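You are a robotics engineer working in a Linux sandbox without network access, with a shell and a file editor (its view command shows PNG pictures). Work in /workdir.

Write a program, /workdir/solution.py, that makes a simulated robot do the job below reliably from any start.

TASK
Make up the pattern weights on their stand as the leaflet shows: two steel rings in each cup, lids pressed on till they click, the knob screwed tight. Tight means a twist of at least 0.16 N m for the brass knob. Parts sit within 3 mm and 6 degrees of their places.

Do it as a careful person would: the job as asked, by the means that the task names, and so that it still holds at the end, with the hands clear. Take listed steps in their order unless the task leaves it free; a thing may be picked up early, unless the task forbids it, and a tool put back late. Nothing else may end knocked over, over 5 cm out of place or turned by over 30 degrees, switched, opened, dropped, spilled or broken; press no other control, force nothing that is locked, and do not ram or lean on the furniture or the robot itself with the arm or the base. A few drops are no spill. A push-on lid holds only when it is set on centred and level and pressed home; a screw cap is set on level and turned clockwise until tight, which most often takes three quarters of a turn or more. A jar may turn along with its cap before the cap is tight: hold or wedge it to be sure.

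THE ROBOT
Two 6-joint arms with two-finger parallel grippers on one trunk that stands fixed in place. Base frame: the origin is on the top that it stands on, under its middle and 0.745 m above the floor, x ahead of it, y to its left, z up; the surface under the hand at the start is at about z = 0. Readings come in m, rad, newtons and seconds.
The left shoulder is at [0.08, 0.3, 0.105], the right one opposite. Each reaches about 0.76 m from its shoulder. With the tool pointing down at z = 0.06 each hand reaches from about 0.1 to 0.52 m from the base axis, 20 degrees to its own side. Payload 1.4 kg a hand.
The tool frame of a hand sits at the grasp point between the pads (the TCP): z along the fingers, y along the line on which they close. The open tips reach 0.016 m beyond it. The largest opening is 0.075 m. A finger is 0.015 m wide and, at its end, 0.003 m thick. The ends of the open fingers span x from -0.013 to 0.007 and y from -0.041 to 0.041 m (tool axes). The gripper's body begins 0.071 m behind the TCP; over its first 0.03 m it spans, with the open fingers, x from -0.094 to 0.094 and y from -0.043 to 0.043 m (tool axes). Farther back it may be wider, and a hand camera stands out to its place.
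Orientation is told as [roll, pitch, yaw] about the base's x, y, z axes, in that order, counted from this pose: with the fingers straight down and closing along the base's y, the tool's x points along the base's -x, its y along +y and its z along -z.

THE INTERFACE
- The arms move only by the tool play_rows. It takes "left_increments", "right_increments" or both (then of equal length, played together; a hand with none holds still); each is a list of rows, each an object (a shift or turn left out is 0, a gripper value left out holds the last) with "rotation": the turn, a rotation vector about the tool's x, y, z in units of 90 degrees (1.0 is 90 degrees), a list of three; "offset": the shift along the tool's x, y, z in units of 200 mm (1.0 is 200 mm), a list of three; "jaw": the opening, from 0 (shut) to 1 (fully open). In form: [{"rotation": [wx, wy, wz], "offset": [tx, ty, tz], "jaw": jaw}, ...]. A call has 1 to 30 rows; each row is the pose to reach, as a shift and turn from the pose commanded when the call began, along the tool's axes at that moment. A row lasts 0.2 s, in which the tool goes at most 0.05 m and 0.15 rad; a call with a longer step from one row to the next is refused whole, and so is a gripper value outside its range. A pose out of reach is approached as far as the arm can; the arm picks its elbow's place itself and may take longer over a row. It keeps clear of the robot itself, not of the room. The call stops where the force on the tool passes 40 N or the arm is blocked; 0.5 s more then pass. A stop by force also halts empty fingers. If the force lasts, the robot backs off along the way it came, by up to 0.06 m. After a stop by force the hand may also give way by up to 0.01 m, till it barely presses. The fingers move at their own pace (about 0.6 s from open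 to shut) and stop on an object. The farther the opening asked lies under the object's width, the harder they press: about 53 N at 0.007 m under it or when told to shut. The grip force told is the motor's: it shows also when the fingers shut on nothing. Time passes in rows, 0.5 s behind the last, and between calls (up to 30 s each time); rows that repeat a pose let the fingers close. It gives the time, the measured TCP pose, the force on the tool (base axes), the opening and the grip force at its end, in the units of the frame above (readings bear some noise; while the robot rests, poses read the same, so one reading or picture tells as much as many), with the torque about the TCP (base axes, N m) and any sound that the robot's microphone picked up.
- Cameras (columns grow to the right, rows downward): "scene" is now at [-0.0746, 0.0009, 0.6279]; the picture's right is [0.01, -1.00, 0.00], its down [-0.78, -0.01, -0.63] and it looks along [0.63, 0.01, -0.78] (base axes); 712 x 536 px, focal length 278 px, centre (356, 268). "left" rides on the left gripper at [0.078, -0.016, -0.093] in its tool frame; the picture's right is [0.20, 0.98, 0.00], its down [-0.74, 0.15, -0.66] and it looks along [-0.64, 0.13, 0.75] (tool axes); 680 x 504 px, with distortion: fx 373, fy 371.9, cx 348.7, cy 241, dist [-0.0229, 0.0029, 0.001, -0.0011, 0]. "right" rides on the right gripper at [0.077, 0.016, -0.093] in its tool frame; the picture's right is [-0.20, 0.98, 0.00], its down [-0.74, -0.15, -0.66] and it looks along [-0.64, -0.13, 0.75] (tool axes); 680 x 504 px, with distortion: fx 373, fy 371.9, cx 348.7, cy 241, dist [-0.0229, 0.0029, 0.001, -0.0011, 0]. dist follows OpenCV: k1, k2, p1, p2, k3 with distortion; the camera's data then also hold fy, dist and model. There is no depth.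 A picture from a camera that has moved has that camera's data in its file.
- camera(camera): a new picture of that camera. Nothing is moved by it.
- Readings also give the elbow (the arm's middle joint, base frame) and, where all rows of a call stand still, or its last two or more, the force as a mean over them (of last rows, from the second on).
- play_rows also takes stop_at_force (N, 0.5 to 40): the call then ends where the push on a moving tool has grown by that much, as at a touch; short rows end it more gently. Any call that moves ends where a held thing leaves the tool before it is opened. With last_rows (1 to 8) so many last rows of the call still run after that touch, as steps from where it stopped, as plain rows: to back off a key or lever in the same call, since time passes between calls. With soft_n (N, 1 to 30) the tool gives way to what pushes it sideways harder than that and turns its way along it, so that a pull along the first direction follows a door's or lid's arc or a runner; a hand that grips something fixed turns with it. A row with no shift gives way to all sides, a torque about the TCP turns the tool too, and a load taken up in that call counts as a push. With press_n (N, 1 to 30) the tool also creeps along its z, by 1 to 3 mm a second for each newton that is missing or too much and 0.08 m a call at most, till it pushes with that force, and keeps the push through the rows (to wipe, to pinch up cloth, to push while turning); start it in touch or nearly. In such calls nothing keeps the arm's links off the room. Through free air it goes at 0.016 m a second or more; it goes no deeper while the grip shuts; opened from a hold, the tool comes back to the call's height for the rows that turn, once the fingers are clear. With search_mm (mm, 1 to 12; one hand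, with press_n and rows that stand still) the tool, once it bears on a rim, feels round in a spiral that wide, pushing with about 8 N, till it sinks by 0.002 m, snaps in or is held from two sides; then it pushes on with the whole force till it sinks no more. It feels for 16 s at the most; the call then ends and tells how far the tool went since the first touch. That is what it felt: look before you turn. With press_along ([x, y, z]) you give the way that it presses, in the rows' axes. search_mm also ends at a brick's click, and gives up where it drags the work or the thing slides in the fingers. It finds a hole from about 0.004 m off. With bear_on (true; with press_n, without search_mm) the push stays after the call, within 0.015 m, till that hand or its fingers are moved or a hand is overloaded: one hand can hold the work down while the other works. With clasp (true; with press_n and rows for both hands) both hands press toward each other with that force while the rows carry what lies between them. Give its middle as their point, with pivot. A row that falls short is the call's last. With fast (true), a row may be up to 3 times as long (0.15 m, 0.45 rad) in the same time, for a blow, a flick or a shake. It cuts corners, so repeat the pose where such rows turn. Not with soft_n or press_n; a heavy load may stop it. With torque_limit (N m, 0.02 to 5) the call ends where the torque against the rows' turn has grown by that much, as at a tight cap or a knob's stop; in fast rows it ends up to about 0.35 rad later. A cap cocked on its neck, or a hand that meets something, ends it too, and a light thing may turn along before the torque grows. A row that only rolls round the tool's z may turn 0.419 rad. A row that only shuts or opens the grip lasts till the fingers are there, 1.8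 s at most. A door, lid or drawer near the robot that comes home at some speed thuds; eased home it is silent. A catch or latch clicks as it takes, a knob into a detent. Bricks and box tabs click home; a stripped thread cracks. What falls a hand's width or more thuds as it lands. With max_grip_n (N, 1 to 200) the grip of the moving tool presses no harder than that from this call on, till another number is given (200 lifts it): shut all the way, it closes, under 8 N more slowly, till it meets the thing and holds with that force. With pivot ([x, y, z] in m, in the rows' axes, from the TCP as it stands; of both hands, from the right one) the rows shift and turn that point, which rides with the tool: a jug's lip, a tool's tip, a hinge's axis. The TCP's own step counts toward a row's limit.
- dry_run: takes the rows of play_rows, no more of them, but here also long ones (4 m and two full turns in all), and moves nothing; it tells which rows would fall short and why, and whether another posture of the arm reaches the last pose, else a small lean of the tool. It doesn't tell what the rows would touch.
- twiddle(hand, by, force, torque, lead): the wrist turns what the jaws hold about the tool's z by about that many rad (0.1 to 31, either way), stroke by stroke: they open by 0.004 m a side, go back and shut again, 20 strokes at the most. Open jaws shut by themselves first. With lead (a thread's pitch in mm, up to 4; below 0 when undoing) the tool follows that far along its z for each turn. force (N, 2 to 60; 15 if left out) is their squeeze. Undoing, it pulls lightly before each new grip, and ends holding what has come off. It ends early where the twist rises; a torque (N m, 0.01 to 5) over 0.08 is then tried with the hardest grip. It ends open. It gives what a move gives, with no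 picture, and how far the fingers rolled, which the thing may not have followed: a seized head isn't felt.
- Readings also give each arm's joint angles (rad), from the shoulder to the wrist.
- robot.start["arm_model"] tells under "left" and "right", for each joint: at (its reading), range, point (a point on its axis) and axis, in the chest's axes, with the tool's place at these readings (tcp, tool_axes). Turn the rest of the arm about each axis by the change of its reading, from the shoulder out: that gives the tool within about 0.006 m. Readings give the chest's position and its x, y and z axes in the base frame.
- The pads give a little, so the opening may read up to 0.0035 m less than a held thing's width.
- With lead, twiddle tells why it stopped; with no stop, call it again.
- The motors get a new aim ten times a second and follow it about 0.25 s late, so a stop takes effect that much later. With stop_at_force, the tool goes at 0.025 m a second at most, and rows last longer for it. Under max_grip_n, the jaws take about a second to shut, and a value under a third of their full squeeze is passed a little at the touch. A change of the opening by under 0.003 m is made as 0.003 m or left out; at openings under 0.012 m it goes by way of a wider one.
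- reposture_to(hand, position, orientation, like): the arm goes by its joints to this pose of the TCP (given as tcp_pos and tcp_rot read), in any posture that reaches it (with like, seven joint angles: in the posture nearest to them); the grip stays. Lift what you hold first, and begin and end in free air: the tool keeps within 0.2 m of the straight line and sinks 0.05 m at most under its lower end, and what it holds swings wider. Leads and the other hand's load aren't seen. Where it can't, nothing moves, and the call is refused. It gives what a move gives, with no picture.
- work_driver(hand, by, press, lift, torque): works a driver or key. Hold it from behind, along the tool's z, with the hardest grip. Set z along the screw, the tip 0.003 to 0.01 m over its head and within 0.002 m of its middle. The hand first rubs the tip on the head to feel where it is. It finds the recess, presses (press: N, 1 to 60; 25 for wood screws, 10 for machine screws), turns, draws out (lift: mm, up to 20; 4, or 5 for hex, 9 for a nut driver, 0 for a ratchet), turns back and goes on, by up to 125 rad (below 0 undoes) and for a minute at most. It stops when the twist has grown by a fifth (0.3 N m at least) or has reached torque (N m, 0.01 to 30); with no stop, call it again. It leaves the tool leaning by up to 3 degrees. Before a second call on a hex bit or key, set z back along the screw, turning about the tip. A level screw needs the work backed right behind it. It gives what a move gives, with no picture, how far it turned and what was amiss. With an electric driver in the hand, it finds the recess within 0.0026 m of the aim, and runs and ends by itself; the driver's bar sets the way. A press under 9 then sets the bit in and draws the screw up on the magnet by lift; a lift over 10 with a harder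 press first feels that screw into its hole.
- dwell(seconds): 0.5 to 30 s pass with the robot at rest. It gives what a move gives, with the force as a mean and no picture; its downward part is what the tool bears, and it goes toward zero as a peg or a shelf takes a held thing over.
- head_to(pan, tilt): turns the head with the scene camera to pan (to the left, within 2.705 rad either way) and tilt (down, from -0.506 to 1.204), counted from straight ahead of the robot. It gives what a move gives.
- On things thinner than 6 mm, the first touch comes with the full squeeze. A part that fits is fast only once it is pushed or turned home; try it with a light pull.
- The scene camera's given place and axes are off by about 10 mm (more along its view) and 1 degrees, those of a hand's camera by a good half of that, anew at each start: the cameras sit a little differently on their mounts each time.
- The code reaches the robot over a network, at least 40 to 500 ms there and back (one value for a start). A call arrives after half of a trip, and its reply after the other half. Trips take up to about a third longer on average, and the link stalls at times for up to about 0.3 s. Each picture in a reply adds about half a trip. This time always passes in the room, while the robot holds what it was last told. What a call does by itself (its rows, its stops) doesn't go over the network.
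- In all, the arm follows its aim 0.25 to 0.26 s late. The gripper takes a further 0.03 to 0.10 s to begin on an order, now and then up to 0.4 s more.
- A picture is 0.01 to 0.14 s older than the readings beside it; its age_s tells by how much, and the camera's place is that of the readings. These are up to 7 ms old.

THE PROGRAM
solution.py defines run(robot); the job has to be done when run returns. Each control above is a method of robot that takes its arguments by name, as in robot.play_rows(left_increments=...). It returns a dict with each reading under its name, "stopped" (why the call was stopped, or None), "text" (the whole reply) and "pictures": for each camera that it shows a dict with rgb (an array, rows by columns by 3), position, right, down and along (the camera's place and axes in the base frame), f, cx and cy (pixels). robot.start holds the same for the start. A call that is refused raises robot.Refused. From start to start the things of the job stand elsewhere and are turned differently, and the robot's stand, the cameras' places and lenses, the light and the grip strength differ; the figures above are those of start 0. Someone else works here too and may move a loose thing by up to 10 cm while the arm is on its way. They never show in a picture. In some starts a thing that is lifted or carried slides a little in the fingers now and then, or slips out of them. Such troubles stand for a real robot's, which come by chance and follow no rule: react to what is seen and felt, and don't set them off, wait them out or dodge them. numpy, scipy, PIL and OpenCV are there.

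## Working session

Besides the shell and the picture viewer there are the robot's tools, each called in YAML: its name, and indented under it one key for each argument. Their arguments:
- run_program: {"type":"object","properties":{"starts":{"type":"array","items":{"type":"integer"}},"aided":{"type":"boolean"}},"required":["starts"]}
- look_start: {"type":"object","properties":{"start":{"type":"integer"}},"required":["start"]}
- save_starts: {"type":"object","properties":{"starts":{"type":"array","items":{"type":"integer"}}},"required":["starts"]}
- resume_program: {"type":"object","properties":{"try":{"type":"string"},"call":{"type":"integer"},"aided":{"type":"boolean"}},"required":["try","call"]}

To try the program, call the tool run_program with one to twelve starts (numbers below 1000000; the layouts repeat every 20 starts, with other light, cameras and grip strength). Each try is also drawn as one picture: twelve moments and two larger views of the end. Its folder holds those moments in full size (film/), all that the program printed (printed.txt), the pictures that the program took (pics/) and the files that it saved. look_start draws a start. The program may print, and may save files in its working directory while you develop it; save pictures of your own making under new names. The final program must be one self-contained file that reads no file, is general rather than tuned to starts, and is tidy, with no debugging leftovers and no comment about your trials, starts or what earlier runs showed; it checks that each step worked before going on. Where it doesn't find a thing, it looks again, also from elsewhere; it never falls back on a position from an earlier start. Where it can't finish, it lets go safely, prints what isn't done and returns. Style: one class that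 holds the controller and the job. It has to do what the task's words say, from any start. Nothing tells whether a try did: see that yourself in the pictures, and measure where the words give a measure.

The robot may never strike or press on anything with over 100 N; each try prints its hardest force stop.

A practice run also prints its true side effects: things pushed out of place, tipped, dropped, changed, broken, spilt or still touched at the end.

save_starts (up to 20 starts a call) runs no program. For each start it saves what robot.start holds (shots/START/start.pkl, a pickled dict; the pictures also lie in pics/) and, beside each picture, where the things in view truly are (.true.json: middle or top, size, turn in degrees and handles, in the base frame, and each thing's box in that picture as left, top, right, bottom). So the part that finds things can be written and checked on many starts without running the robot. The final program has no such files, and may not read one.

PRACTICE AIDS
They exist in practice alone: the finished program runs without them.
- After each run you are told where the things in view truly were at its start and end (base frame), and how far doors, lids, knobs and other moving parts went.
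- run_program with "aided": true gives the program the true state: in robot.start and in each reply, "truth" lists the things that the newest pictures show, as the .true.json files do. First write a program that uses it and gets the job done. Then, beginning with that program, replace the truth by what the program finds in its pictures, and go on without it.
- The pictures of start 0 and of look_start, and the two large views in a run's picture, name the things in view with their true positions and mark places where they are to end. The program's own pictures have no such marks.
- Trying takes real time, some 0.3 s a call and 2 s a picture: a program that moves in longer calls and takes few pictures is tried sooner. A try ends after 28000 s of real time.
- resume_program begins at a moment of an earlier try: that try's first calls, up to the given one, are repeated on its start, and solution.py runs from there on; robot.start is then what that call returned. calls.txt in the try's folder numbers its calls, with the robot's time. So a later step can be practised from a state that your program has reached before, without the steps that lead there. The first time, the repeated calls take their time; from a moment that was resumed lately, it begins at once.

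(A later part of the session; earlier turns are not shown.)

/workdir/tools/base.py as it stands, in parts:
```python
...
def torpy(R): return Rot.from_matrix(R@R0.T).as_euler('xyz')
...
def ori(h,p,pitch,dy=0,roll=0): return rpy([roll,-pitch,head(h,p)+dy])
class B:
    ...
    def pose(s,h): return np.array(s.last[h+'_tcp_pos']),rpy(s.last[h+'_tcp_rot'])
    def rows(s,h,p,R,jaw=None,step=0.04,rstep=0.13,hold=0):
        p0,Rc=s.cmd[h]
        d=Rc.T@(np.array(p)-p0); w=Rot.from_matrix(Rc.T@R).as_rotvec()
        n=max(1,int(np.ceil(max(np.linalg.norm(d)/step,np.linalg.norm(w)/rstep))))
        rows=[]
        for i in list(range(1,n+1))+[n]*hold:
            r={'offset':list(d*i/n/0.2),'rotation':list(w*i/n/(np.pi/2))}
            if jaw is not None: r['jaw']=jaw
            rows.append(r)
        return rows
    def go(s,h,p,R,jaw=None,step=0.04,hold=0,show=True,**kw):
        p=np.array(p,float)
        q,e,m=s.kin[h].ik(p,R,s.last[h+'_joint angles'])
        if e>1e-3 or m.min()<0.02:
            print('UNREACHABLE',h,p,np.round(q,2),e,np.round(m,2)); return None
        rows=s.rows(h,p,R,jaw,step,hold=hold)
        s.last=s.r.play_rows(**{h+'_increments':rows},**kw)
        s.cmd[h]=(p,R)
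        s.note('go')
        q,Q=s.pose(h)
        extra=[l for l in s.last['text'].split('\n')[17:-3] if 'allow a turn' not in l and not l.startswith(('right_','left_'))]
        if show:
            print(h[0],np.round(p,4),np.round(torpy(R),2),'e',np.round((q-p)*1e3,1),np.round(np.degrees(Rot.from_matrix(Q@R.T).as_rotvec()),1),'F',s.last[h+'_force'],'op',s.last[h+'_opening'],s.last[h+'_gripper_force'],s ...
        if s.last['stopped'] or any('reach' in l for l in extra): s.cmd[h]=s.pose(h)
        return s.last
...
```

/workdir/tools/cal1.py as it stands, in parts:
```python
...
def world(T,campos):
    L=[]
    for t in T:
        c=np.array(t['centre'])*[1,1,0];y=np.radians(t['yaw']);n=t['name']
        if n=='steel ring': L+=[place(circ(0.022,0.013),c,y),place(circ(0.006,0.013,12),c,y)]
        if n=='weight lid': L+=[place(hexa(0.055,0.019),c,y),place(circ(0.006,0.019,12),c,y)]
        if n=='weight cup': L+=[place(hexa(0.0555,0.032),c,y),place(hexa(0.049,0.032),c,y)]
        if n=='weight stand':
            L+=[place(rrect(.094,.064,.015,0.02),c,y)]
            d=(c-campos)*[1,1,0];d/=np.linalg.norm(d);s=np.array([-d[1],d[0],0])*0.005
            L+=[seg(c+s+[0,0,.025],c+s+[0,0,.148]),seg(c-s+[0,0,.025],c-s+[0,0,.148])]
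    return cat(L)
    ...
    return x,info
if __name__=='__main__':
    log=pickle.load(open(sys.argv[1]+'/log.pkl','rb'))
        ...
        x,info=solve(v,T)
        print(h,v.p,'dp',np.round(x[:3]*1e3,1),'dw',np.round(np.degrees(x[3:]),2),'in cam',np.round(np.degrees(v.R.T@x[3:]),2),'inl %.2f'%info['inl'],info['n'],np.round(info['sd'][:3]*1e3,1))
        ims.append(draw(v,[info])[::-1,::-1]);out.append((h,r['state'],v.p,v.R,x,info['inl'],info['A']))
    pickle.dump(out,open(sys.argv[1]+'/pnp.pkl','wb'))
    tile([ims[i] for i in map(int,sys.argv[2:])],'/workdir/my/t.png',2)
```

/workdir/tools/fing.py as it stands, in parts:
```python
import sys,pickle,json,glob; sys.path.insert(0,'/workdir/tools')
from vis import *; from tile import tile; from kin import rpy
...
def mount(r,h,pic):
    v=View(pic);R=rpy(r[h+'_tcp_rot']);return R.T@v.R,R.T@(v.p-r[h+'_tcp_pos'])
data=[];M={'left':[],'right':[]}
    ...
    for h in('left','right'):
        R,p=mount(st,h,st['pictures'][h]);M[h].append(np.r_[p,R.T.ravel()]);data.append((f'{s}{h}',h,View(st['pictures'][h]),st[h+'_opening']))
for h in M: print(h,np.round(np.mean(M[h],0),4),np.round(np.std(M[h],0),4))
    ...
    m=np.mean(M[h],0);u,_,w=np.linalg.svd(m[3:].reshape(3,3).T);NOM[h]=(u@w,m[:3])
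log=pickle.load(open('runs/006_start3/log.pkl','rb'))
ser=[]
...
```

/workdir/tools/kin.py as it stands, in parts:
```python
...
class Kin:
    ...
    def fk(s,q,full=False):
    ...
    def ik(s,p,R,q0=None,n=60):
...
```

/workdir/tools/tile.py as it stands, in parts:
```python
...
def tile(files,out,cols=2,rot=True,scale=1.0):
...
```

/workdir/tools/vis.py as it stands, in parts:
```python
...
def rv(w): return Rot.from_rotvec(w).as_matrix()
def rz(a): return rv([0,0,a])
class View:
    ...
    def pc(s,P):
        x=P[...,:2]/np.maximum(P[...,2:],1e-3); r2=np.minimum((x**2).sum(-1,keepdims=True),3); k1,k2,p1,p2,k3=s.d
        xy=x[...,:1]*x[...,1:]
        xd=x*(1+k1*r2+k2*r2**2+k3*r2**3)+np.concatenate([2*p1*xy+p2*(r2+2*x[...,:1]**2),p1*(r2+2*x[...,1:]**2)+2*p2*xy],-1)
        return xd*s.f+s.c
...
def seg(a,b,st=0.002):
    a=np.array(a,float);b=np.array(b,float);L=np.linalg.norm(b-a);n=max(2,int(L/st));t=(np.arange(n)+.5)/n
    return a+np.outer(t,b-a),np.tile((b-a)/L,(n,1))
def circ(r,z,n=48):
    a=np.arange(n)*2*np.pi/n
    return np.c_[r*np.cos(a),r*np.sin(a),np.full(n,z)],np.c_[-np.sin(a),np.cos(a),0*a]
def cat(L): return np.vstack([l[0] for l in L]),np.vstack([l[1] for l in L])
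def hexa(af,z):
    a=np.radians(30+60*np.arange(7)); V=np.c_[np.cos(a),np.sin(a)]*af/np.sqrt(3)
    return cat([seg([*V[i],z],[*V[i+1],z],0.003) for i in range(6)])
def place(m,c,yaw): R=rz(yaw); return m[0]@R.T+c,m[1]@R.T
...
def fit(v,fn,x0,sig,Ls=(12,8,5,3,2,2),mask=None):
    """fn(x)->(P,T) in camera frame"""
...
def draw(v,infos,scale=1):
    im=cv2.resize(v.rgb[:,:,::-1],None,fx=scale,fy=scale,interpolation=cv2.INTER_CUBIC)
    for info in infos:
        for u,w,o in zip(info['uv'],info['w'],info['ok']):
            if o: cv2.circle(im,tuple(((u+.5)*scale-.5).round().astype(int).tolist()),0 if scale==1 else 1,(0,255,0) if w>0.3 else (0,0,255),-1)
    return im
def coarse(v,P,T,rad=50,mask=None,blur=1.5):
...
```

```bash
cd /workdir; cat > tools/cal2.py <<'E'
import sys,pickle; sys.path.insert(0,'/workdir/tools')
from vis import *; from tile import tile; from kin import *
V,side,NOM,_=pickle.load(open('/workdir/my/finger.pkl','rb'))
def fpts(op,h,n=14):
    t=(np.arange(n)+.5)/n;P=V[:,:1]+(V[:,1:]-V[:,:1])*t[None,:,None];P=P+(side*op/2)[:,None,None]*np.array([0,1,0])
    T=np.repeat((V[:,1]-V[:,0])[:,None],n,1);T/=np.linalg.norm(T,axis=2,keepdims=True)
    m=np.array([1,1 if h=='right' else -1,1]);return P.reshape(-1,3)*m,T.reshape(-1,3)*m
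def getmount(v,h,op):
    def fn(x): P,T=fpts(op,h);R=rv(x[3:])@NOM[h][0];return (P-NOM[h][1]-x[:3])@R,T@R
    best=None
    for dz in(-1,0,1):
        x=np.r_[NOM[h][0][:,2]*dz*.006,0,0,0];sh,sc=coarse(v,*fn(x),40,None,2)
        if best is None or sc>best[0]: best=(sc,x-np.r_[NOM[h][0]@[sh[0]*.125/373,sh[1]*.125/373,0],0,0,0])
    x,info=fit(v,fn,best[1],[.005]*3+[.007]*3,(12,10,8,5,3,2))
    return rv(x[3:])@NOM[h][0],NOM[h][1]+x[:3]
def fmask(v,M,op):
    m=np.zeros(v.rgb.shape[:2],np.uint8)
    for s in(1,-1):
        for piece in([(6.4,0,16.6),(-6,0,16.6),(6.4,3,16.6),(6.4,7.8,-11.6),(-31,0,-11.6),(6.4,0,-11.6)],[(6.4,7.8,-11.6),(-31,0,-11.6),(6.4,0,-11.6),(6.4,26,-54),(-50,0,-33),(-62,0,-66),(6.4,0,-66),(6.4,27,-66)]):
            P=(np.array(piece)*1e-3+[0,op/2,0])*[1,s,1]
            cv2.fillConvexPoly(m,cv2.convexHull(v.pc((P-M[1])@M[0]).round().astype(np.int32)),1)
    m[415:]=1
    return cv2.dilate(m,np.ones((9,9)))>0
SH=dict(rr=.022,rh=.006,rz=.013,laf=.055,lz=.019,lh=.006,co=.0555,ci=.049,cz=.032,a=.095,b=.065,t=.02,rod=.005)
K=list(SH)
def world(T,cam,s):
    L=[]
    for t in T:
        c=np.array(t['centre'])*[1,1,0];y=np.radians(t['yaw']);n=t['name']
        def hx(af,z): P,Tt=hexa(.055,0);return P*af/.055+[0,0,z],Tt
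        if n=='steel ring': L+=[place(circ(s['rr'],s['rz']),c,y),place(circ(s['rh'],s['rz'],12),c,y)]
        if n=='weight lid': L+=[place(hx(s['laf'],s['lz']),c,y),place(circ(s['lh'],s['lz'],12),c,y)]
        if n=='weight cup': L+=[place(hx(s['co'],s['cz']),c,y),place(hx(s['ci'],s['cz']),c,y)]
        if n=='weight stand':
            cl=rz(-y)@(cam-c)
            for nx,ny in((1,0),(-1,0),(0,1),(0,-1)):
                m=np.array([nx*s['a'],ny*s['b'],0]);e=np.array([abs(ny)*.075,abs(nx)*.045,0]);front=(cl-m)@[nx,ny,0]>0
                z=[0,0,0 if front else s['t']];P,Tt=seg(-e,e,.004);L.append(place((P+m+z,Tt),c,y))
            d=(c-cam)*[1,1,0];d/=np.linalg.norm(d);w=np.array([-d[1],d[0],0])*s['rod'];P,Tt=seg([0,0,.03],[0,0,.145],.003)
            L+=[(P+c+w,Tt),(P+c-w,Tt)]
    return cat(L)
def solve(v,T,m,R0,p0,s):
    P,Tn=world(T,p0,s)
    def fn(x): R=rv(x[3:])@R0; return (P-p0-x[:3])@R,Tn@R
    res=[]
    for roll in(-.05,0,.05):
      for d in([0,0,0],[0,0,.01],[0,0,-.01],R0[:,2]*.012,-R0[:,2]*.012):
        x=np.r_[d,R0[:,2]*roll]
        sh,sc=coarse(v,*fn(x),50,m,2.5)
        res.append((sc,x+np.r_[0,0,0,R0@[sh[1]/420,-sh[0]/420,0]]))
    res.sort(key=lambda a:-a[0])
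    out=[fit(v,fn,r[1],[.015]*3+[.06]*3,(14,12,10,8,6,6,4,4,3,2,2),m) for r in res[:4]]
    return max(out,key=lambda o:o[1]['inl'])
if __name__=='__main__':
    log=pickle.load(open(sys.argv[1]+'/log.pkl','rb'))
    T={}
    for k,r in log:
        for t in r.get('truth',[]): T[tuple(t['centre'])]=t
    T=list(T.values());ims=[];out=[];st=log[0][1]
    M={h:getmount(View(st['pictures'][h]),h,st[h+'_opening']) for h in('left','right')}
    for k,r in [l for l in log if l[0]=='cam'][int(sys.argv[2]):]:
        if 'scene' in r['pictures']: continue
        (h,pic),=r['pictures'].items();v=View(pic);S=r['state'];m=fmask(v,M[h],S[h+'_opening'])
        Rt=rpy(S[h+'_tcp_rot']);pt=np.array(S[h+'_tcp_pos']);R0=Rt@M[h][0];p0=pt+Rt@M[h][1]
        x,info=solve(v,T,m,R0,p0,SH)
        out.append(dict(h=h,S=S,v=v,m=m,R0=R0,p0=p0,x=x,inl=info['inl'],Rt=Rt,pt=pt))
    s=dict(SH)
    for it in range(3):
        A=np.eye(len(K))*1e-2;bb=np.zeros(len(K))
        for o in out:
            def fn(x):
                P,Tn=world(T,o['p0']+o['x'][:3],{k:s[k]+d for k,d in zip(K,x[6:])});R=rv(x[3:6])@o['R0'];return (P-o['p0']-x[:3])@R,Tn@R
            x,info=fit(o['v'],fn,np.r_[o['x'],np.zeros(len(K))],[.01]*3+[.05]*3+[.002]*len(K),(4,3,2,2),o['m'])
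            if info['inl']>.5:
                I=np.linalg.inv(np.linalg.inv(info['A'])[6:,6:]);A+=I-np.eye(len(K))*.999;bb+=I@x[6:]
        d=np.linalg.solve(A,bb);s={k:s[k]+e for k,e in zip(K,d)};print({k:round(float(s[k])*1e3,2) for k in K})
        for o in out:
            P,Tn=world(T,o['p0']+o['x'][:3],s)
            def fn(x): R=rv(x[3:6])@o['R0'];return (P-o['p0']-x[:3])@R,Tn@R
            o['x'],o['info']=fit(o['v'],fn,o['x'],[.01]*3+[.05]*3,(6,4,3,2,2),o['m'])
    for o in out:
        h=o['h'];x=o['x'];Rt=rv(x[3:])@o['Rt'];pt=o['p0']+x[:3]-Rt@M[h][1];o['Rtrue']=Rt;o['ptrue']=pt
        print(h[0],np.round(o['pt'],2),np.round(o['S'][h+'_tcp_rot'],1),'dtcp',np.round((pt-o['pt'])*1e3,1),'tool dw',np.round(np.degrees(o['Rt'].T@x[3:]),1),'inl %.2f'%o['info']['inl'],o['info']['n'])
        ims.append(draw(o['v'],[o['info']])[::-1,::-1]);del o['v'],o['m']
    pickle.dump(out,open(sys.argv[1]+'/pnp.pkl','wb'))
    if sys.argv[3:]: tile([ims[i] for i in map(int,sys.argv[3:])],'/workdir/my/t.png',2)
E
time python3 tools/cal2.py runs/006_start3 16 11 16 23 38
```

```text
{'rr': 21.88, 'rh': 5.94, 'rz': 12.57, 'laf': 56.1, 'lz': 17.55, 'lh': 5.56, 'co': 55.82, 'ci': 49.01, 'cz': 31.27, 'a': 94.82, 'b': 64.16, 't': 22.33, 'rod': 4.91}
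{'rr': 21.87, 'rh': 5.94, 'rz': 11.83, 'laf': 56.16, 'lz': 17.12, 'lh': 5.47, 'co': 55.89, 'ci': 49.04, 'cz': 31.07, 'a': 94.82, 'b': 64.28, 't': 22.41, 'rod': 4.91}
{'rr': 21.87, 'rh': 5.95, 'rz': 11.54, 'laf': 56.14, 'lz': 17.04, 'lh': 5.41, 'co': 55.92, 'ci': 49.13, 'cz': 31.06, 'a': 94.88, 'b': 64.29, 't': 22.26, 'rod': 4.91}
r [ 0.32 -0.33  0.14] [ 0.  -0.1 -0.1] dtcp [ 0.2  0.5 -0. ] tool dw [-0.1 -1.9 -3.6] inl 0.92 206
r [ 0.32 -0.33  0.09] [ 0.  -0.  -0.1] dtcp [ 0.5 -1.  -1.2] tool dw [-0.7 -2.1 -3.8] inl 0.78 241
r [ 0.32 -0.33  0.13] [ 0.  -0.1 -0.1] dtcp [-0.2 -0.2 -0.5] tool dw [-0.1 -2.  -3.5] inl 0.94 210
r [ 0.32 -0.29  0.1 ] [ 0.  -0.3  0. ] dtcp [-0.3  0.4  0.9] tool dw [ 0.1 -1.7 -3.4] inl 0.79 202
r [ 0.31 -0.37  0.1 ] [ 0.  -0.3 -0.3] dtcp [-0.4  0.3  2.6] tool dw [ 0.1 -1.  -3.4] inl 0.82 172
r [ 0.32 -0.33  0.12] [-0.  -0.1  0.5] dtcp [ 2.1 -0.3 -0.1] tool dw [ 0.8 -1.6 -3.6] inl 0.80 264
r [ 0.32 -0.33  0.12] [-0.  -0.1  1.1] dtcp [1.4 0.2 0. ] tool dw [ 2.  -1.8 -3.5] inl 0.82 341
r [ 0.32 -0.33  0.12] [ 0.  -0.1 -0.1] dtcp [-0.4  1.1 -0.4] tool dw [-0.2 -2.  -3.8] inl 0.89 239
r [ 0.32 -0.33  0.12] [ 0.  -0.1 -0.7] dtcp [-1.9 -1.2  0.7] tool dw [-2.2 -0.8 -4.1] inl 0.79 206
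r [ 0.32 -0.33  0.12] [ 0.  -0.1 -1.3] dtcp [-3.2 -0.6  0.9] tool dw [-2.4  0.4 -3.8] inl 0.87 205
r [ 0.32 -0.33  0.12] [-0.  -0.1 -0.1] dtcp [-0.8 -1.  -0.3] tool dw [ 0.  -2.2 -3.4] inl 0.89 233
r [ 0.32 -0.33  0.09] [-0.  -0.6 -0.1] dtcp [-1.7  0.1  2.9] tool dw [ 0.2 -1.3 -3.3] inl 0.58 182
r [ 0.32 -0.33  0.09] [-0.  -0.6  0.5] dtcp [1.2 0.5 5. ] tool dw [ 0.9  0.  -3.7] inl 0.68 207
r [ 0.32 -0.33  0.09] [ 0.  -0.6 -0.7] dtcp [-2.8  0.   2.2] tool dw [-1.9 -0.6 -3.3] inl 0.63 169
r [ 0.32 -0.33  0.12] [-0.  -0.1 -0.1] dtcp [-0.5  0.4 -0.3] tool dw [-0.  -2.3 -3.8] inl 0.86 222
r [ 0.19 -0.14  0.14] [ 0.  -0.2  0.9] dtcp [-2.2  5.1  1.6] tool dw [-0.3 -1.  -3.4] inl 0.90 404
r [ 0.23 -0.08  0.12] [ 0.  -0.2  0.9] dtcp [-2.3  6.   0.4] tool dw [-0.1 -1.  -3.7] inl 0.80 286
r [ 0.24 -0.08  0.19] [ 0.  -0.4  0.9] dtcp [-1.7  6.7  1.5] tool dw [-0.2 -0.8 -3.8] inl 0.66 604
r [ 0.24 -0.08  0.14] [ 0.  -0.6  0.9] dtcp [-3.6  4.2  2.2] tool dw [-0.3 -1.  -3.9] inl 0.70 626
r [ 0.24 -0.08  0.14] [-0.  -0.5  1.4] dtcp [-0.6  7.4  0.5] tool dw [ 0.7 -1.  -4.3] inl 0.66 737
r [ 0.24 -0.08  0.14] [ 0.  -0.5  0.4] dtcp [-3.8  3.9  2.1] tool dw [-0.6 -0.6 -3.3] inl 0.77 466
r [ 0.19 -0.14  0.14] [-0.  -0.2  0.9] dtcp [-2.4  5.5  1.3] tool dw [ 0.  -1.2 -3.7] inl 0.87 388
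l [0.31 0.26 0.14] [ 0.  -0.1 -0.2] dtcp [-0.1  1.   0.2] tool dw [-0.6  1.1 -0.8] inl 0.82 368
l [0.31 0.26 0.08] [ 0.  -0.  -0.2] dtcp [-0.   0.8  0.7] tool dw [-0.6  1.2 -0.7] inl 0.76 344
l [0.31 0.26 0.13] [ 0.  -0.1 -0.2] dtcp [-0.1  1.6 -0.3] tool dw [-0.5  1.2 -0.9] inl 0.80 355
l [0.31 0.3  0.1 ] [ 0.  -0.3 -0. ] dtcp [-1.   0.4 -0.5] tool dw [-0.3  1.5 -0.6] inl 0.84 308
l [0.31 0.22 0.1 ] [ 0.  -0.3 -0.3] dtcp [-0.3  1.9 -1. ] tool dw [-0.6  1.3 -0.8] inl 0.84 346
l [0.31 0.26 0.12] [-0.  -0.1  0.4] dtcp [0.6 0.6 0.8] tool dw [-1.2  1.1 -0.7] inl 0.83 385
l [0.32 0.26 0.12] [-0.  -0.1  1. ] dtcp [ 0.4 -0.1  0.3] tool dw [-1.8  0.7 -0.7] inl 0.75 360
l [0.31 0.26 0.12] [ 0.  -0.1 -0.1] dtcp [0.  2.6 0.5] tool dw [-0.6  1.4 -1. ] inl 0.86 381
l [0.31 0.26 0.12] [ 0.  -0.1 -0.7] dtcp [-0.5  2.4 -0.3] tool dw [-0.2  1.2 -1.2] inl 0.83 414
l [0.32 0.26 0.12] [ 0.  -0.1 -1.3] dtcp [-0.4  1.5 -0.2] tool dw [ 0.1  1.1 -1. ] inl 0.77 379
l [0.31 0.26 0.12] [-0.  -0.1 -0.2] dtcp [-0.5  0.6  0.7] tool dw [-0.3  1.4 -0.6] inl 0.82 387
l [0.31 0.26 0.09] [-0.  -0.6 -0.2] dtcp [-0.9  0.5 -2.2] tool dw [-0.2  1.5 -0.8] inl 0.74 303
l [0.31 0.26 0.09] [-0.  -0.6  0.4] dtcp [-0.5  2.  -1. ] tool dw [-0.9  1.3 -0.3] inl 0.72 316
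l [0.31 0.26 0.09] [ 0.  -0.6 -0.8] dtcp [-0.7  0.2 -2.5] tool dw [ 0.2  1.4 -1.3] inl 0.66 565
l [0.31 0.26 0.12] [-0.  -0.1 -0.2] dtcp [0.3 1.9 0.4] tool dw [-0.3  1.3 -0.9] inl 0.85 364
l [0.2  0.11 0.14] [-0.  -0.2 -0.9] dtcp [ 1.4  4.4 -1.8] tool dw [-1.   1.6 -0.9] inl 0.70 404
l [0.24 0.05 0.12] [-0.  -0.2 -0.9] dtcp [-2.2 10.4  1.2] tool dw [-1.3  1.5 -0.6] inl 0.55 300
l [0.24 0.05 0.19] [-0.  -0.4 -1. ] dtcp [ 1.7  3.8 -4. ] tool dw [-1.1  1.7 -0.9] inl 0.64 404
l [0.24 0.05 0.14] [-0.  -0.6 -0.9] dtcp [-0.3  6.1 -4.1] tool dw [-1.   1.9 -0.8] inl 0.67 388
l [0.24 0.05 0.14] [-0.  -0.5 -0.4] dtcp [ 2.2  5.3 -3.7] tool dw [-1.4  1.  -0.3] inl 0.65 410
l [0.24 0.05 0.14] [ 0.  -0.5 -1.4] dtcp [-0.9  6.8  6.4] tool dw [-0.4  2.2 -1.1] inl 0.54 523
l [0.2  0.1  0.14] [-0.  -0.2 -1. ] dtcp [ 2.   4.6 -2.3] tool dw [-1.   1.5 -0.9] inl 0.67 410
real	2m43.957s
user	2m11.441s
sys	0m32.088s
```

```bash
cd /workdir; cat > tools/cal3.py <<'E'
import sys,pickle; sys.path.insert(0,'/workdir/tools')
from vis import *; from kin import *
from scipy.optimize import least_squares
np.set_printoptions(suppress=True,linewidth=200)
out=pickle.load(open(sys.argv[1]+'/pnp.pkl','rb'));st=pickle.load(open(sys.argv[1]+'/log.pkl','rb'))[0][1]
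for h in('right','left'):
    k=Kin(st,h);D=[o for o in out if o['h']==h and o['info']['inl']>.56]
    def feats(o):
        q=np.array(o['S'][h+'_joint angles']);p,R,P,A=k.fk(q,True)
        ms=[(1,(P[1]+P[2])/2,1.2),(2,(P[2]+P[3])/2,1.0),(3,P[4],.4),(4,P[5],.4),(5,p+R@[-.04,0,-.1],.7)]
        tau=np.array([sum(np.cross(c-P[j],[0,0,-9.81*m])@A[j] for i,c,m in ms if i>=j) for j in range(6)])
        return k.jac(q),tau
    F=[feats(o) for o in D]
    E=[np.r_[o['ptrue']-o['pt'],Rot.from_matrix(o['Rtrue']@o['Rt'].T).as_rotvec()] for o in D]
    W=np.array([1e3]*3+[1/0.004]*3)
    for name in('offs','offs+tool','offs+tool+flex'):
        def des(i):
            J,tau=F[i];R=D[i]['Rt'];c=[J]
            if 'tool' in name: c.append(np.block([[R,0*R],[0*R,R]])*0.02)
            if 'flex' in name: c.append(J*tau*0.1)
            return np.hstack(c)*W[:,None]
        A=np.vstack([des(i) for i in range(len(D))]);b=np.concatenate([e*W for e in E])
        x=np.linalg.solve(A.T@A+np.eye(A.shape[1])/.05**2,A.T@b);r=(b-A@x).reshape(-1,6)/W
        print(h,name,'deg',np.round(np.degrees(x[:6]),2),np.round(x[6:12]*20,2),np.round(np.degrees(x[12:])*.1,2),'rms mm',np.round(r[:,:3].std(0)*1e3,2),'deg',np.round(np.degrees(r[:,3:].std(0)),2))
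    print(np.round(np.mean([f[1] for f in F],0),2))
E
python3 tools/cal3.py runs/006_start3
```

```text
right offs deg [ 0.66 -1.24  1.01 -1.3  -0.16 -3.  ] [] [] rms mm [0.75 2.79 1.32] deg [0.54 0.5  0.32]
right offs+tool deg [ 0.4  -1.5   1.43 -1.57 -0.3  -3.25] [-0.96  1.14 -0.56  1.7   2.41 -0.07] [] rms mm [0.9  2.72 1.32] deg [0.48 0.49 0.32]
right offs+tool+flex deg [ 0.39 -1.11  3.3  -1.74 -0.3  -3.25] [-0.9   1.14  0.04  1.7   2.17 -0.07] [ 0.   -0.09 -0.37  0.64  0.45  0.  ] rms mm [0.89 2.79 1.41] deg [0.47 0.39 0.31]
[ 0.    4.6   5.44  0.52  0.   -0.  ]
left offs deg [-0.19  1.04 -0.81  1.19  0.53  0.64] [] [] rms mm [0.59 1.82 1.12] deg [0.28 0.28 0.17]
left offs+tool deg [-0.21  1.09 -0.73  1.01  0.44  0.62] [ 0.35  0.17 -0.61 -1.77  1.03 -0.02] [] rms mm [0.57 1.8  1.09] deg [0.27 0.25 0.17]
left offs+tool+flex deg [-0.2   0.75 -3.57  1.26  0.45  0.63] [ 0.4   0.15  0.97 -1.62  1.05 -0.01] [0.   0.06 0.47 0.26 0.07 0.  ] rms mm [0.54 1.57 0.83] deg [0.25 0.24 0.17]
[ 0.    4.64  5.43  0.51 -0.01 -0.  ]
```

View /workdir/my/t.png

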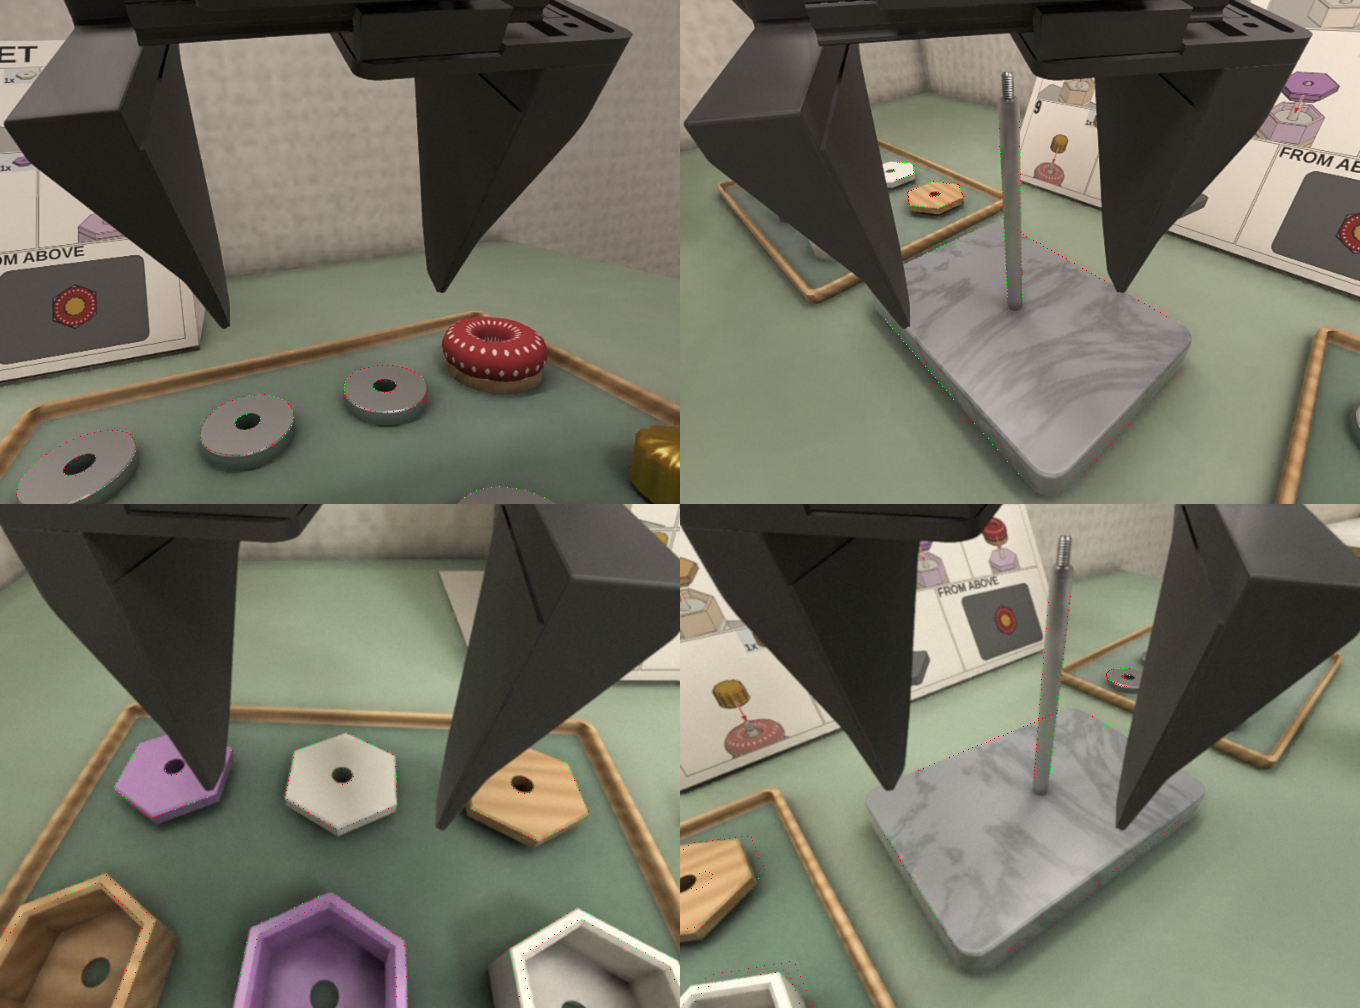

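```bash
cd /workdir; cat > tools/cal3.py <<'E'
import sys,pickle; sys.path.insert(0,'/workdir/tools')
from vis import *; from kin import *
np.set_printoptions(suppress=True,linewidth=200)
out=pickle.load(open(sys.argv[1]+'/pnp.pkl','rb'));log=pickle.load(open(sys.argv[1]+'/log.pkl','rb'));st=log[0][1]
gos=[r for k,r in log if k!='cam']
for h in('right','left'):
    k=Kin(st,h);D=[o for o in out if o['h']==h and o['info']['inl']>.56]
    def feats(o):
        q=np.array(o['S'][h+'_joint angles']);p,R,P,A=k.fk(q,True)
        ms=[(1,(P[1]+P[2])/2,1.2),(2,(P[2]+P[3])/2,1.0),(3,P[4],.4),(4,P[5],.4),(5,p+R@[-.04,0,-.1],.7)]
        tau=np.array([sum(np.cross(c-P[j],[0,0,-9.81*m])@A[j] for i,c,m in ms if i>=j) for j in range(6)])
        sg=np.zeros(7);prev=None
        for g in gos:
            if g['time']>o['S']['time']: break
            qq=np.array(g[h+'_joint angles'])
            if prev is not None: sg=np.clip(sg+(qq-prev)/0.005,-1,1)
            prev=qq
        return k.jac(q),tau,sg[k.idx]
    F=[feats(o) for o in D]
    E=[np.r_[o['ptrue']-o['pt'],Rot.from_matrix(o['Rtrue']@o['Rt'].T).as_rotvec()] for o in D]
    W=np.array([1e3]*3+[1/0.004]*3)
    for name in('offs+base','offs+back','offs+base+back','offs+base+back+flex','offs+back+flex','offs+back+gain'):
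        def des(i):
            J,tau,sg=F[i];R=D[i]['Rt'];c=[J]
            if 'base' in name: c.append(np.eye(6)[:,:3]*0.2)
            if 'back' in name: c.append(J*sg)
            if 'flex' in name: c.append(J*np.tanh(tau/0.05)*[0,0,0,1,1,1]);c.append(J*tau*.2)
            if 'gain' in name: c.append(J*(np.array(D[i]['S'][h+'_joint angles'])-k.at)[k.idx])
            return np.hstack(c)*W[:,None]
        A=np.vstack([des(i) for i in range(len(D))]);b=np.concatenate([e*W for e in E])
        x=np.linalg.solve(A.T@A+np.eye(A.shape[1])/.05**2,A.T@b);r=(b-A@x).reshape(-1,6)/W
        print(h,name,'deg',np.round(np.degrees(x),2),'\n      rms mm',np.round(r[:,:3].std(0)*1e3,2),'deg',np.round(np.degrees(r[:,3:].std(0)),2))
E
python3 tools/cal3.py runs/006_start3
```

```text
right offs+base deg [ 0.16  0.01 -0.05 -1.49 -0.26 -3.48 -1.97  0.42  0.1 ] 
      rms mm [0.61 0.98 0.82] deg [0.5  0.51 0.32]
right offs+back deg [ 0.65 -1.23  1.   -1.29 -0.17 -2.99 -0.05 -0.03 -0.01 -0.08 -0.06 -0.11] 
      rms mm [0.76 2.8  1.34] deg [0.52 0.49 0.29]
right offs+base+back deg [ 0.17  0.11 -0.26 -1.37 -0.28 -3.45 -2.1   0.35 -0.06 -0.09 -0.05 -0.01 -0.04 -0.18 -0.09] 
      rms mm [0.62 1.06 0.81] deg [0.44 0.51 0.28]
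right offs+base+back+flex deg [-0.01  0.59  0.6  -0.81 -0.31 -3.61 -2.19  0.61 -0.57 -0.12 -0.   -0.02 -0.01 -0.1  -0.06  0.    0.    0.   -0.61  0.27  0.55  0.   -0.51 -1.22  4.73  0.6   0.01] 
      rms mm [0.85 1.16 0.92] deg [0.41 0.35 0.27]
right offs+back+flex deg [ 0.64 -0.66  5.12 -1.1  -0.16 -2.99 -0.09  0.   -0.02 -0.08  0.06 -0.09  0.    0.    0.   -0.7   0.44  0.29  0.   -0.63 -3.79  5.15  1.04  0.  ] 
      rms mm [0.75 2.87 1.35] deg [0.52 0.34 0.26]
right offs+back+gain deg [ 0.51 -1.92  2.09 -1.93 -0.14 -2.99 -0.11  0.04  0.05 -0.   -0.07 -0.1   0.71 -1.16 -1.65 -1.83 -1.07 -0.17] 
      rms mm [1.08 1.94 1.12] deg [0.49 0.36 0.36]
left offs+base deg [0.2  0.14 0.18 1.1  0.61 1.02 1.39 0.09 0.22] 
      rms mm [0.67 0.76 0.96] deg [0.29 0.3  0.16]
left offs+back deg [-0.16  1.05 -0.81  1.18  0.53  0.65 -0.19 -0.09  0.   -0.   -0.04 -0.06] 
      rms mm [0.76 1.48 1.01] deg [0.25 0.29 0.14]
left offs+base+back deg [ 0.2   0.29 -0.19  1.34  0.61  1.    1.2   0.14 -0.1  -0.11 -0.09 -0.01 -0.03 -0.05 -0.04] 
      rms mm [0.7  0.67 0.86] deg [0.26 0.31 0.12]
left offs+base+back+flex deg [ 0.06 -0.17 -2.47  0.88  0.59  0.87  1.03 -0.04 -0.6  -0.12 -0.07 -0.   -0.01 -0.02 -0.03  0.    0.    0.    0.71  0.21  0.34  0.    0.54  1.66  1.64 -0.04  0.  ] 
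      rms mm [0.58 0.61 0.73] deg [0.21 0.3  0.11]
left offs+back+flex deg [-0.15  0.69 -3.54  0.64  0.54  0.66 -0.2  -0.06  0.01  0.02  0.01 -0.05  0.    0.    0.    0.47  0.24  0.28  0.    0.38  2.49  1.07  0.06  0.  ] 
      rms mm [0.72 1.26 0.74] deg [0.22 0.28 0.13]
left offs+back+gain deg [-0.02  0.44 -0.26  0.88  0.54  0.68 -0.13 -0.03  0.03  0.03 -0.03 -0.15 -0.39 -1.11 -0.9  -1.01 -0.67  0.2 ] 
      rms mm [0.81 1.05 0.87] deg [0.22 0.29 0.14]
```

```bash
cd /workdir
cat > solution.py <<'E'
import sys,os; sys.path.insert(0,'/workdir/tools')
from base import *
def run(robot):
    b=B(robot);H=('left','right');rec=[]
    Q={}
    for h,s in(('right',-1),('left',1)):
        p=np.array([0.36,s*0.26,0.16]);R=ori(h,p,0.7)
        r=robot.reposture_to(hand=h,position=list(p),orientation=list(torpy(R)));b.last=r;b.cmd[h]=(p,R)
        print(r['time'],r[h+'_tcp_pos'],r[h+'_tcp_rot'],torpy(R))
        Q[h]=b.kin[h].ik(p,R)[0]
    Q0={h:Q[h].copy() for h in H}
    def play(seq,tag):
        rows={}
        for h in H:
            p0,Rc=b.cmd[h];rows[h+'_increments']=[]
            for d in seq:
                q=Q0[h].copy();q[b.kin[h].idx]+=d;p,R=b.kin[h].fk(q)
                rows[h+'_increments'].append({'offset':list(Rc.T@(p-p0)/.2),'rotation':list(Rot.from_matrix(Rc.T@R).as_rotvec()/(np.pi/2))})
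            b.cmd[h]=(p,R);Q[h]=q
        b.last=robot.play_rows(**rows)
        for h in H: rec.append((tag,h,(Q[h]-Q0[h])[b.kin[h].idx],(b.kin[h].ik(*b.pose(h),Q[h])[0]-Q0[h])[b.kin[h].idx],b.last[h+'_force'],b.last['time']))
    e=np.array([1,1,-1,1,1,1.])
    for k in list(range(1,11))+list(range(9,-11,-1))+list(range(-9,1)): play([e*k*0.003],'small')
    for k in(1,2,3,2,1,0,-1,0): play([e*k*0.025],'mid')
    cur=0
    for k in(.1,-.1,.1,0): play([e*x for x in np.linspace(cur,k,7)[1:]],'big');cur=k
    for k in(.06,0,-.06,0): play([e*x for x in np.linspace(cur,k,25)[1:]],'slow');cur=k
    for t in range(2):
        play([e*.04*(-1)**t],'pre')
        play([e*0.025*(1-i/12)*(-1)**(i//1) for i in range(13)],'dither1')
        play([e*.04*(-1)**t],'pre')
        play([e*0.025*(1-i//2/12)*(-1)**(i//2) for i in range(25)],'dither2')
    pickle.dump(rec,open('rec.pkl','wb'))
E
```

```text
(no output)
```

run_program:
  starts: [17]

```text
start 17: the program ran to its end; ended at 118 s after 66 calls; force stops 0; side effects: none; picture: runs/007_start17/film.png
truly, at the start (base frame, m): weight stand middle [0.338, 0.038, 0.083], turned -100.0 degrees; weight cup middle [0.267, 0.246, 0.018], turned -81.0 degrees; steel ring middle [0.271, -0.152, 0.009], turned -97.0 degrees; steel ring middle [0.366, -0.164, 0.009], turned -97.0 degrees; steel ring middle [0.263, -0.224, 0.009], turned -97.0 degrees; steel ring middle [0.357, -0.235, 0.009], turned -97.0 degrees; weight cup middle [0.252, 0.337, 0.018], turned -81.0 degrees; steel ring middle [0.254, -0.295, 0.009], turned -97.0 degrees; steel ring middle [0.348, -0.307, 0.009], turned -97.0 degrees; ring pincushion middle [0.34, -0.375, 0.018], turned -97.0 degrees; weight lid middle [0.35,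 0.353, 0.012], turned -81.0 degrees; weight lid middle [0.366, 0.262, 0.012], turned -81.0 degrees; weight lid middle [0.335, 0.444, 0.012], turned -81.0 degrees; brass knob middle [0.246, -0.364, 0.015], turned -97.0 degrees; cup tray middle [0.301, 0.345, 0.007], turned -81.0 degrees; ring tray middle [0.308, -0.263, 0.007], turned -97.0 degrees
truly, at the end (base frame, m): weight stand middle [0.338, 0.038, 0.083], turned -100.0 degrees; weight cup middle [0.267, 0.246, 0.018], turned -81.0 degrees; steel ring middle [0.271, -0.152, 0.009], turned -97.0 degrees; steel ring middle [0.366, -0.164, 0.009], turned -97.0 degrees; weight cup middle [0.237, 0.427, 0.018], turned -81.0 degrees; steel ring middle [0.263, -0.224, 0.009], turned -97.0 degrees; steel ring middle [0.357, -0.235, 0.009], turned -97.0 degrees; weight cup middle [0.252, 0.337, 0.018], turned -81.0 degrees; steel ring middle [0.254, -0.295, 0.009], turned -97.0 degrees; steel ring middle [0.348, -0.307, 0.009], turned -97.0 degrees; ring pincushion middle [0.34, -0.375, 0.018], turned -97.0 degrees; weight lid middle [0.35, 0.353, 0.012], turned -81.0 degrees; weight lid middle [0.366, 0.262, 0.012], turned -81.0 degrees; weight lid middle [0.335, 0.444, 0.012], turned -81.0 degrees; brass knob middle [0.246, -0.364, 0.015], turned -97.0 degrees; ring tray middle [0.308, -0.263, 0.007], turned -97.0 degrees
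1.5 [0.3588, -0.2607, 0.1583] [0.01, -0.684, 0.121] [-1.38777878e-17 -7.00000000e-01  1.32551532e-01]
3.2 [0.3599, 0.2592, 0.1579] [-0.01, -0.684, -0.124] [ 1.38777878e-17 -7.00000000e-01 -1.32551532e-01]
```

```bash
cd /workdir; python3 - <<'E'
import pickle,numpy as np,glob
rec=pickle.load(open(sorted(glob.glob('runs/*/rec.pkl'))[-1],'rb'))
e=np.array([1,1,-1,1,1,1.])
for a,b in zip(rec[::2],rec[1::2]):
    print('%-7s %5.0f'%(a[0],a[2][0]*1e3),'| L',' '.join('%5.1f'%x for x in (a[3]-a[2])*e*1e3),'| R',' '.join('%5.1f'%x for x in (b[3]-b[2])*e*1e3))
E
```

```text
small       3 | L  -5.0   9.9   4.2   7.2 -10.9   2.1 | R  -5.3   5.0  -0.1   9.9  -9.0   1.9
small       6 | L  -4.8   4.0   0.3   4.3 -10.7  -0.8 | R  -6.5   2.8  -2.5   7.7  -8.0   0.2
small       9 | L  -6.7   1.2  -2.5   1.2 -14.3  -4.5 | R  -1.9   0.9  -6.0   3.2  -4.3  -0.7
small      12 | L  -7.5  -2.3  -5.4  -1.2 -15.9  -5.8 | R  -5.1  -2.1  -8.5   0.6  -8.7  -5.4
small      15 | L  -7.1  -5.2  -8.8  -4.6 -13.0  -7.7 | R  -4.3  -7.2 -12.6  -3.4  -7.9  -6.2
small      18 | L  -4.5  -7.1 -11.1  -7.9 -12.3  -8.7 | R  -3.9  -6.5 -13.8  -6.3  -8.3  -3.5
small      21 | L  -7.5  -9.8 -13.8 -11.0 -15.4 -11.7 | R  -6.9  -9.4 -16.4  -8.9 -11.3  -6.5
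small      24 | L  -6.7  -5.6 -11.6  -8.9 -11.3 -13.2 | R  -9.5 -12.0 -18.7 -11.7 -14.0  -9.2
small      27 | L  -5.3  -9.0 -14.5 -11.4 -13.8 -14.3 | R  -3.8  -9.3 -13.0  -7.3  -5.2  -6.1
small      30 | L  -6.8  -8.6 -12.6  -8.8 -12.1  -5.2 | R  -6.4 -12.2 -15.5 -10.0  -8.0  -8.8
small      27 | L  -4.1  -5.3  -9.8  -6.3 -10.0  -3.3 | R  -3.4  -8.8 -11.8  -6.7  -5.0  -5.9
small      24 | L  -1.7  -2.9  -6.1  -4.0  -6.6  -2.3 | R  -0.4  -5.8  -8.4  -3.3  -2.0  -2.9
small      21 | L   1.9   0.1  -3.1  -1.0  -1.9   2.7 | R  -3.3  -1.9  -4.0   0.0  -4.7  -4.4
small      18 | L  -0.2   3.4   2.5   4.1  -3.5   2.5 | R  -0.3   0.8  -0.5   3.9  -1.7  -1.4
small      15 | L   2.8   6.5   5.5   7.2  -0.5   5.5 | R   1.5   2.2   1.8   5.7   2.2   1.4
small      12 | L   3.0   9.6   8.2   9.7   4.0   7.9 | R   4.5   5.2   4.4   8.3   5.2   4.4
small       9 | L   5.6  12.6  11.2  12.8   6.8  10.6 | R   7.5   8.2   6.6  10.6   8.2   7.4
small       6 | L   7.4   7.0   6.9  10.0   7.7   7.1 | R   8.8   8.5   6.7   8.3  10.1   5.1
small       3 | L   8.5  10.1  10.0  12.9  10.1   9.4 | R   7.9  11.1  10.6  12.6  10.6   5.1
small       0 | L   2.0   5.8   6.4   9.7   4.8   5.8 | R   7.5  13.6  12.0  14.5  11.5   5.5
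small      -3 | L   3.9   7.6   7.9  12.3   9.7   8.7 | R   2.1   8.5   8.0  11.6   3.4   3.5
small      -6 | L   4.7  10.3  10.7  15.4  11.4  10.1 | R   4.6  11.4  11.0  14.6   6.1   6.1
small      -9 | L   4.5  10.3   9.8  12.5  11.6  12.1 | R   6.7   9.0  10.2  15.2  11.3   4.6
small     -12 | L   7.1  13.2  12.3  15.1  14.3  14.8 | R   9.7  12.0  12.8  17.8  14.3   7.6
small     -15 | L   7.9  15.9  14.7  17.8  16.0  16.1 | R   4.0   9.4   9.2  11.8   3.7   4.0
small     -18 | L   3.5  10.6  10.1  12.5   6.6   8.1 | R   5.9  12.2  11.2  14.1   7.3   7.7
small     -21 | L   4.6  12.8  11.7  14.0   9.4   7.4 | R   7.1  15.4  14.4  17.1   9.1   9.3
small     -24 | L   2.7  12.7  11.4  10.9   4.1   9.0 | R   7.6  15.8  12.6  13.9   9.1   6.6
small     -27 | L   3.2  13.3  13.5  13.4   7.4  10.2 | R   6.4  16.6  17.3  19.9   8.8   5.7
small     -30 | L   5.5  10.2   8.2   9.3   9.6  11.2 | R   6.8  13.8  12.7  13.2   7.9   4.6
small     -27 | L   2.6   6.7   4.5   6.0   6.6   8.3 | R   5.0   8.2   7.2   9.2   7.7   2.5
small     -24 | L   2.4   3.2   0.4   2.4   4.8   6.7 | R   5.4   4.8   3.6   6.0   5.6   0.6
small     -21 | L  -0.7   2.0  -1.3   0.9   5.1   5.0 | R   0.1   1.8   0.6   3.1  -0.9  -4.2
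small     -18 | L  -1.3  -0.4  -2.3  -0.7   0.0   0.8 | R  -0.9  -1.0  -3.5  -1.2  -3.9  -7.2
small     -15 | L  -3.4  -3.3  -5.6  -4.1  -2.4  -1.5 | R   0.5  -4.0  -6.1  -3.9  -1.4  -1.6
small     -12 | L  -3.6  -0.0  -8.8  -6.6  -4.7  -3.9 | R  -0.3  -6.8  -9.0  -7.0  -3.0  -2.9
small      -9 | L  -6.6  -4.7 -13.5 -11.6  -7.8  -6.9 | R  -2.0  -4.4 -10.7  -7.2  -4.7  -1.2
small      -6 | L  -9.2  -7.3 -15.8 -14.4 -10.5  -9.6 | R  -5.0  -7.0 -13.1 -10.0  -7.8  -4.2
small      -3 | L  -3.9  -7.2 -12.4  -9.2  -8.8  -2.6 | R  -4.7 -10.1 -15.9 -14.8  -8.6  -4.7
small       0 | L  -6.8 -11.0 -16.0 -13.0 -12.4  -6.3 | R  -2.7  -7.4 -13.5 -11.1  -2.9  -4.6
mid        25 | L  -3.9  -9.0 -19.3 -19.1  -8.7  -7.5 | R  -1.5  -2.5  -9.1 -10.2  -1.0  -3.9
mid        50 | L  -4.0 -10.3 -17.7 -16.3  -6.4  -9.2 | R  -4.2  -6.0 -11.2 -14.1  -7.5  -9.4
mid        75 | L  -6.9 -10.3 -16.7 -15.9 -13.3  -7.7 | R  -4.1  -9.8 -15.4 -13.7  -7.7  -5.3
mid        50 | L   7.6   9.5   7.9   7.6   8.6   7.0 | R   7.3   8.3   5.4   3.2   8.6   2.7
mid        25 | L   0.6  11.3  12.0  14.1   2.9   4.3 | R   6.8   9.3  11.0  15.4   9.6   5.3
mid         0 | L   6.6  13.4  13.3  14.0  12.2   6.3 | R   5.9   6.4   7.1  12.7  12.3   8.9
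mid       -25 | L   2.8  10.8   9.3  14.6   8.9   8.6 | R   4.9   9.1  12.6  19.6   7.7   7.1
mid         0 | L  -8.8 -10.1 -14.8  -9.6 -10.7  -7.8 | R  -5.8  -8.4 -13.3  -4.9  -3.4  -1.7
big       100 | L  -2.5  -5.8 -10.4  -9.9  -6.2  -5.4 | R  -7.2  -6.1  -9.0  -9.9 -13.1  -6.9
big      -100 | L   8.0   4.8   4.8   7.6  14.3  10.0 | R  10.0   2.8   7.9  14.7  14.1   8.3
big       100 | L  -2.4  -6.5 -11.8 -11.9  -8.1 -11.2 | R  -6.3  -6.6 -11.7 -11.5  -7.5  -4.5
big         0 | L   4.1  11.3  11.2  13.9   8.1   7.5 | R   2.7  10.1  10.8  14.7   5.9   7.2
slow       60 | L  -4.7 -13.3 -18.9 -16.1  -9.5 -10.8 | R  -1.8  -6.9 -11.5 -11.5  -2.1  -1.9
slow        0 | L   7.8   7.7  10.3  14.6  15.7   5.7 | R   4.5   4.8   4.4  10.6   5.5   3.1
slow      -60 | L   1.0   7.8  10.1  17.0   4.5   7.5 | R   3.7  10.1  11.3  13.7   5.9   5.9
slow        0 | L  -6.9  -8.2 -15.4 -14.1 -10.0 -11.7 | R  -2.2  -7.4 -10.7  -8.3  -5.0  -5.9
pre        40 | L  -5.2  -7.9 -14.9 -14.6 -10.5 -11.5 | R  -5.9  -7.3 -12.7  -9.9  -9.3  -7.2
dither1     0 | L   3.4  -0.3   0.4  -1.3   5.5   3.1 | R   5.2  -1.7  -1.9  -0.2   7.1   3.7
pre        40 | L  -4.4  -7.1 -14.2 -11.6  -9.6  -7.6 | R  -1.7  -7.1 -14.3 -13.3  -2.1  -3.2
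dither2     0 | L   0.8   0.6  -2.4   0.9   2.5  -0.5 | R   2.3   0.6  -2.6  -1.2   4.0  -2.4
pre       -40 | L   4.0   6.5   6.4   7.4   9.6   1.7 | R   8.0   6.3   8.6  12.7  12.4   6.9
dither1     0 | L   2.3   0.8  -5.0  -0.8   2.5   0.6 | R   2.3   1.4  -0.8   0.7   1.0  -2.4
pre       -40 | L   7.7   7.5  12.9  15.9  10.8   5.1 | R   6.3   3.3   5.2   9.4  10.5   7.2
dither2     0 | L  -0.4   0.6  -2.0  -2.6   0.0   2.4 | R  -2.4  -0.4  -2.0   0.3  -5.5  -0.6
```

```bash
cd /workdir
cat > solution.py <<'E'
import sys,os; sys.path.insert(0,'/workdir/tools')
from base import *
def run(robot):
    b=B(robot);f=open('out.txt','w')
    h='left';p=np.array([0.36,0.3,0.10]);R=ori(h,p,0.7)
    b.last=robot.reposture_to(hand=h,position=list(p),orientation=list(torpy(R)));b.cmd[h]=(p,R)
    first=True;why={}
    for az in(0,-0.8):
      for r in(.12,.15,.18,.2,.22,.24,.27):
        line=''
        for dy in np.radians([-105,-90,-75,-60,-45,-30,-15,0,15,30,45,60,75,90,105]):
            t=np.array([.06+r*np.cos(az),.3+r*np.sin(az),.023]);Q=ori(h,t,.7,dy)
            q,e,m=b.kin[h].ik(t,Q,b.last[h+'_joint angles'])
            if e>1e-3 or m.min()<0: line+=' J';continue
            o=robot.dry_run(left_increments=[{'offset':list(R.T@(t-p)/.2),'rotation':list(Rot.from_matrix(R.T@Q).as_rotvec()/(np.pi/2))}])
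            why[o['text'][:60]]=o
            line+=' B' if 'body' in o['text'] else ' ?' if 'short' in o['text'] else ' .'
        print(az,'%.2f'%r,line,file=f)
    for k in list(why)[:2]+list(why)[-1:]: print(why[k],file=f)
E
```

```text
(no output)
```

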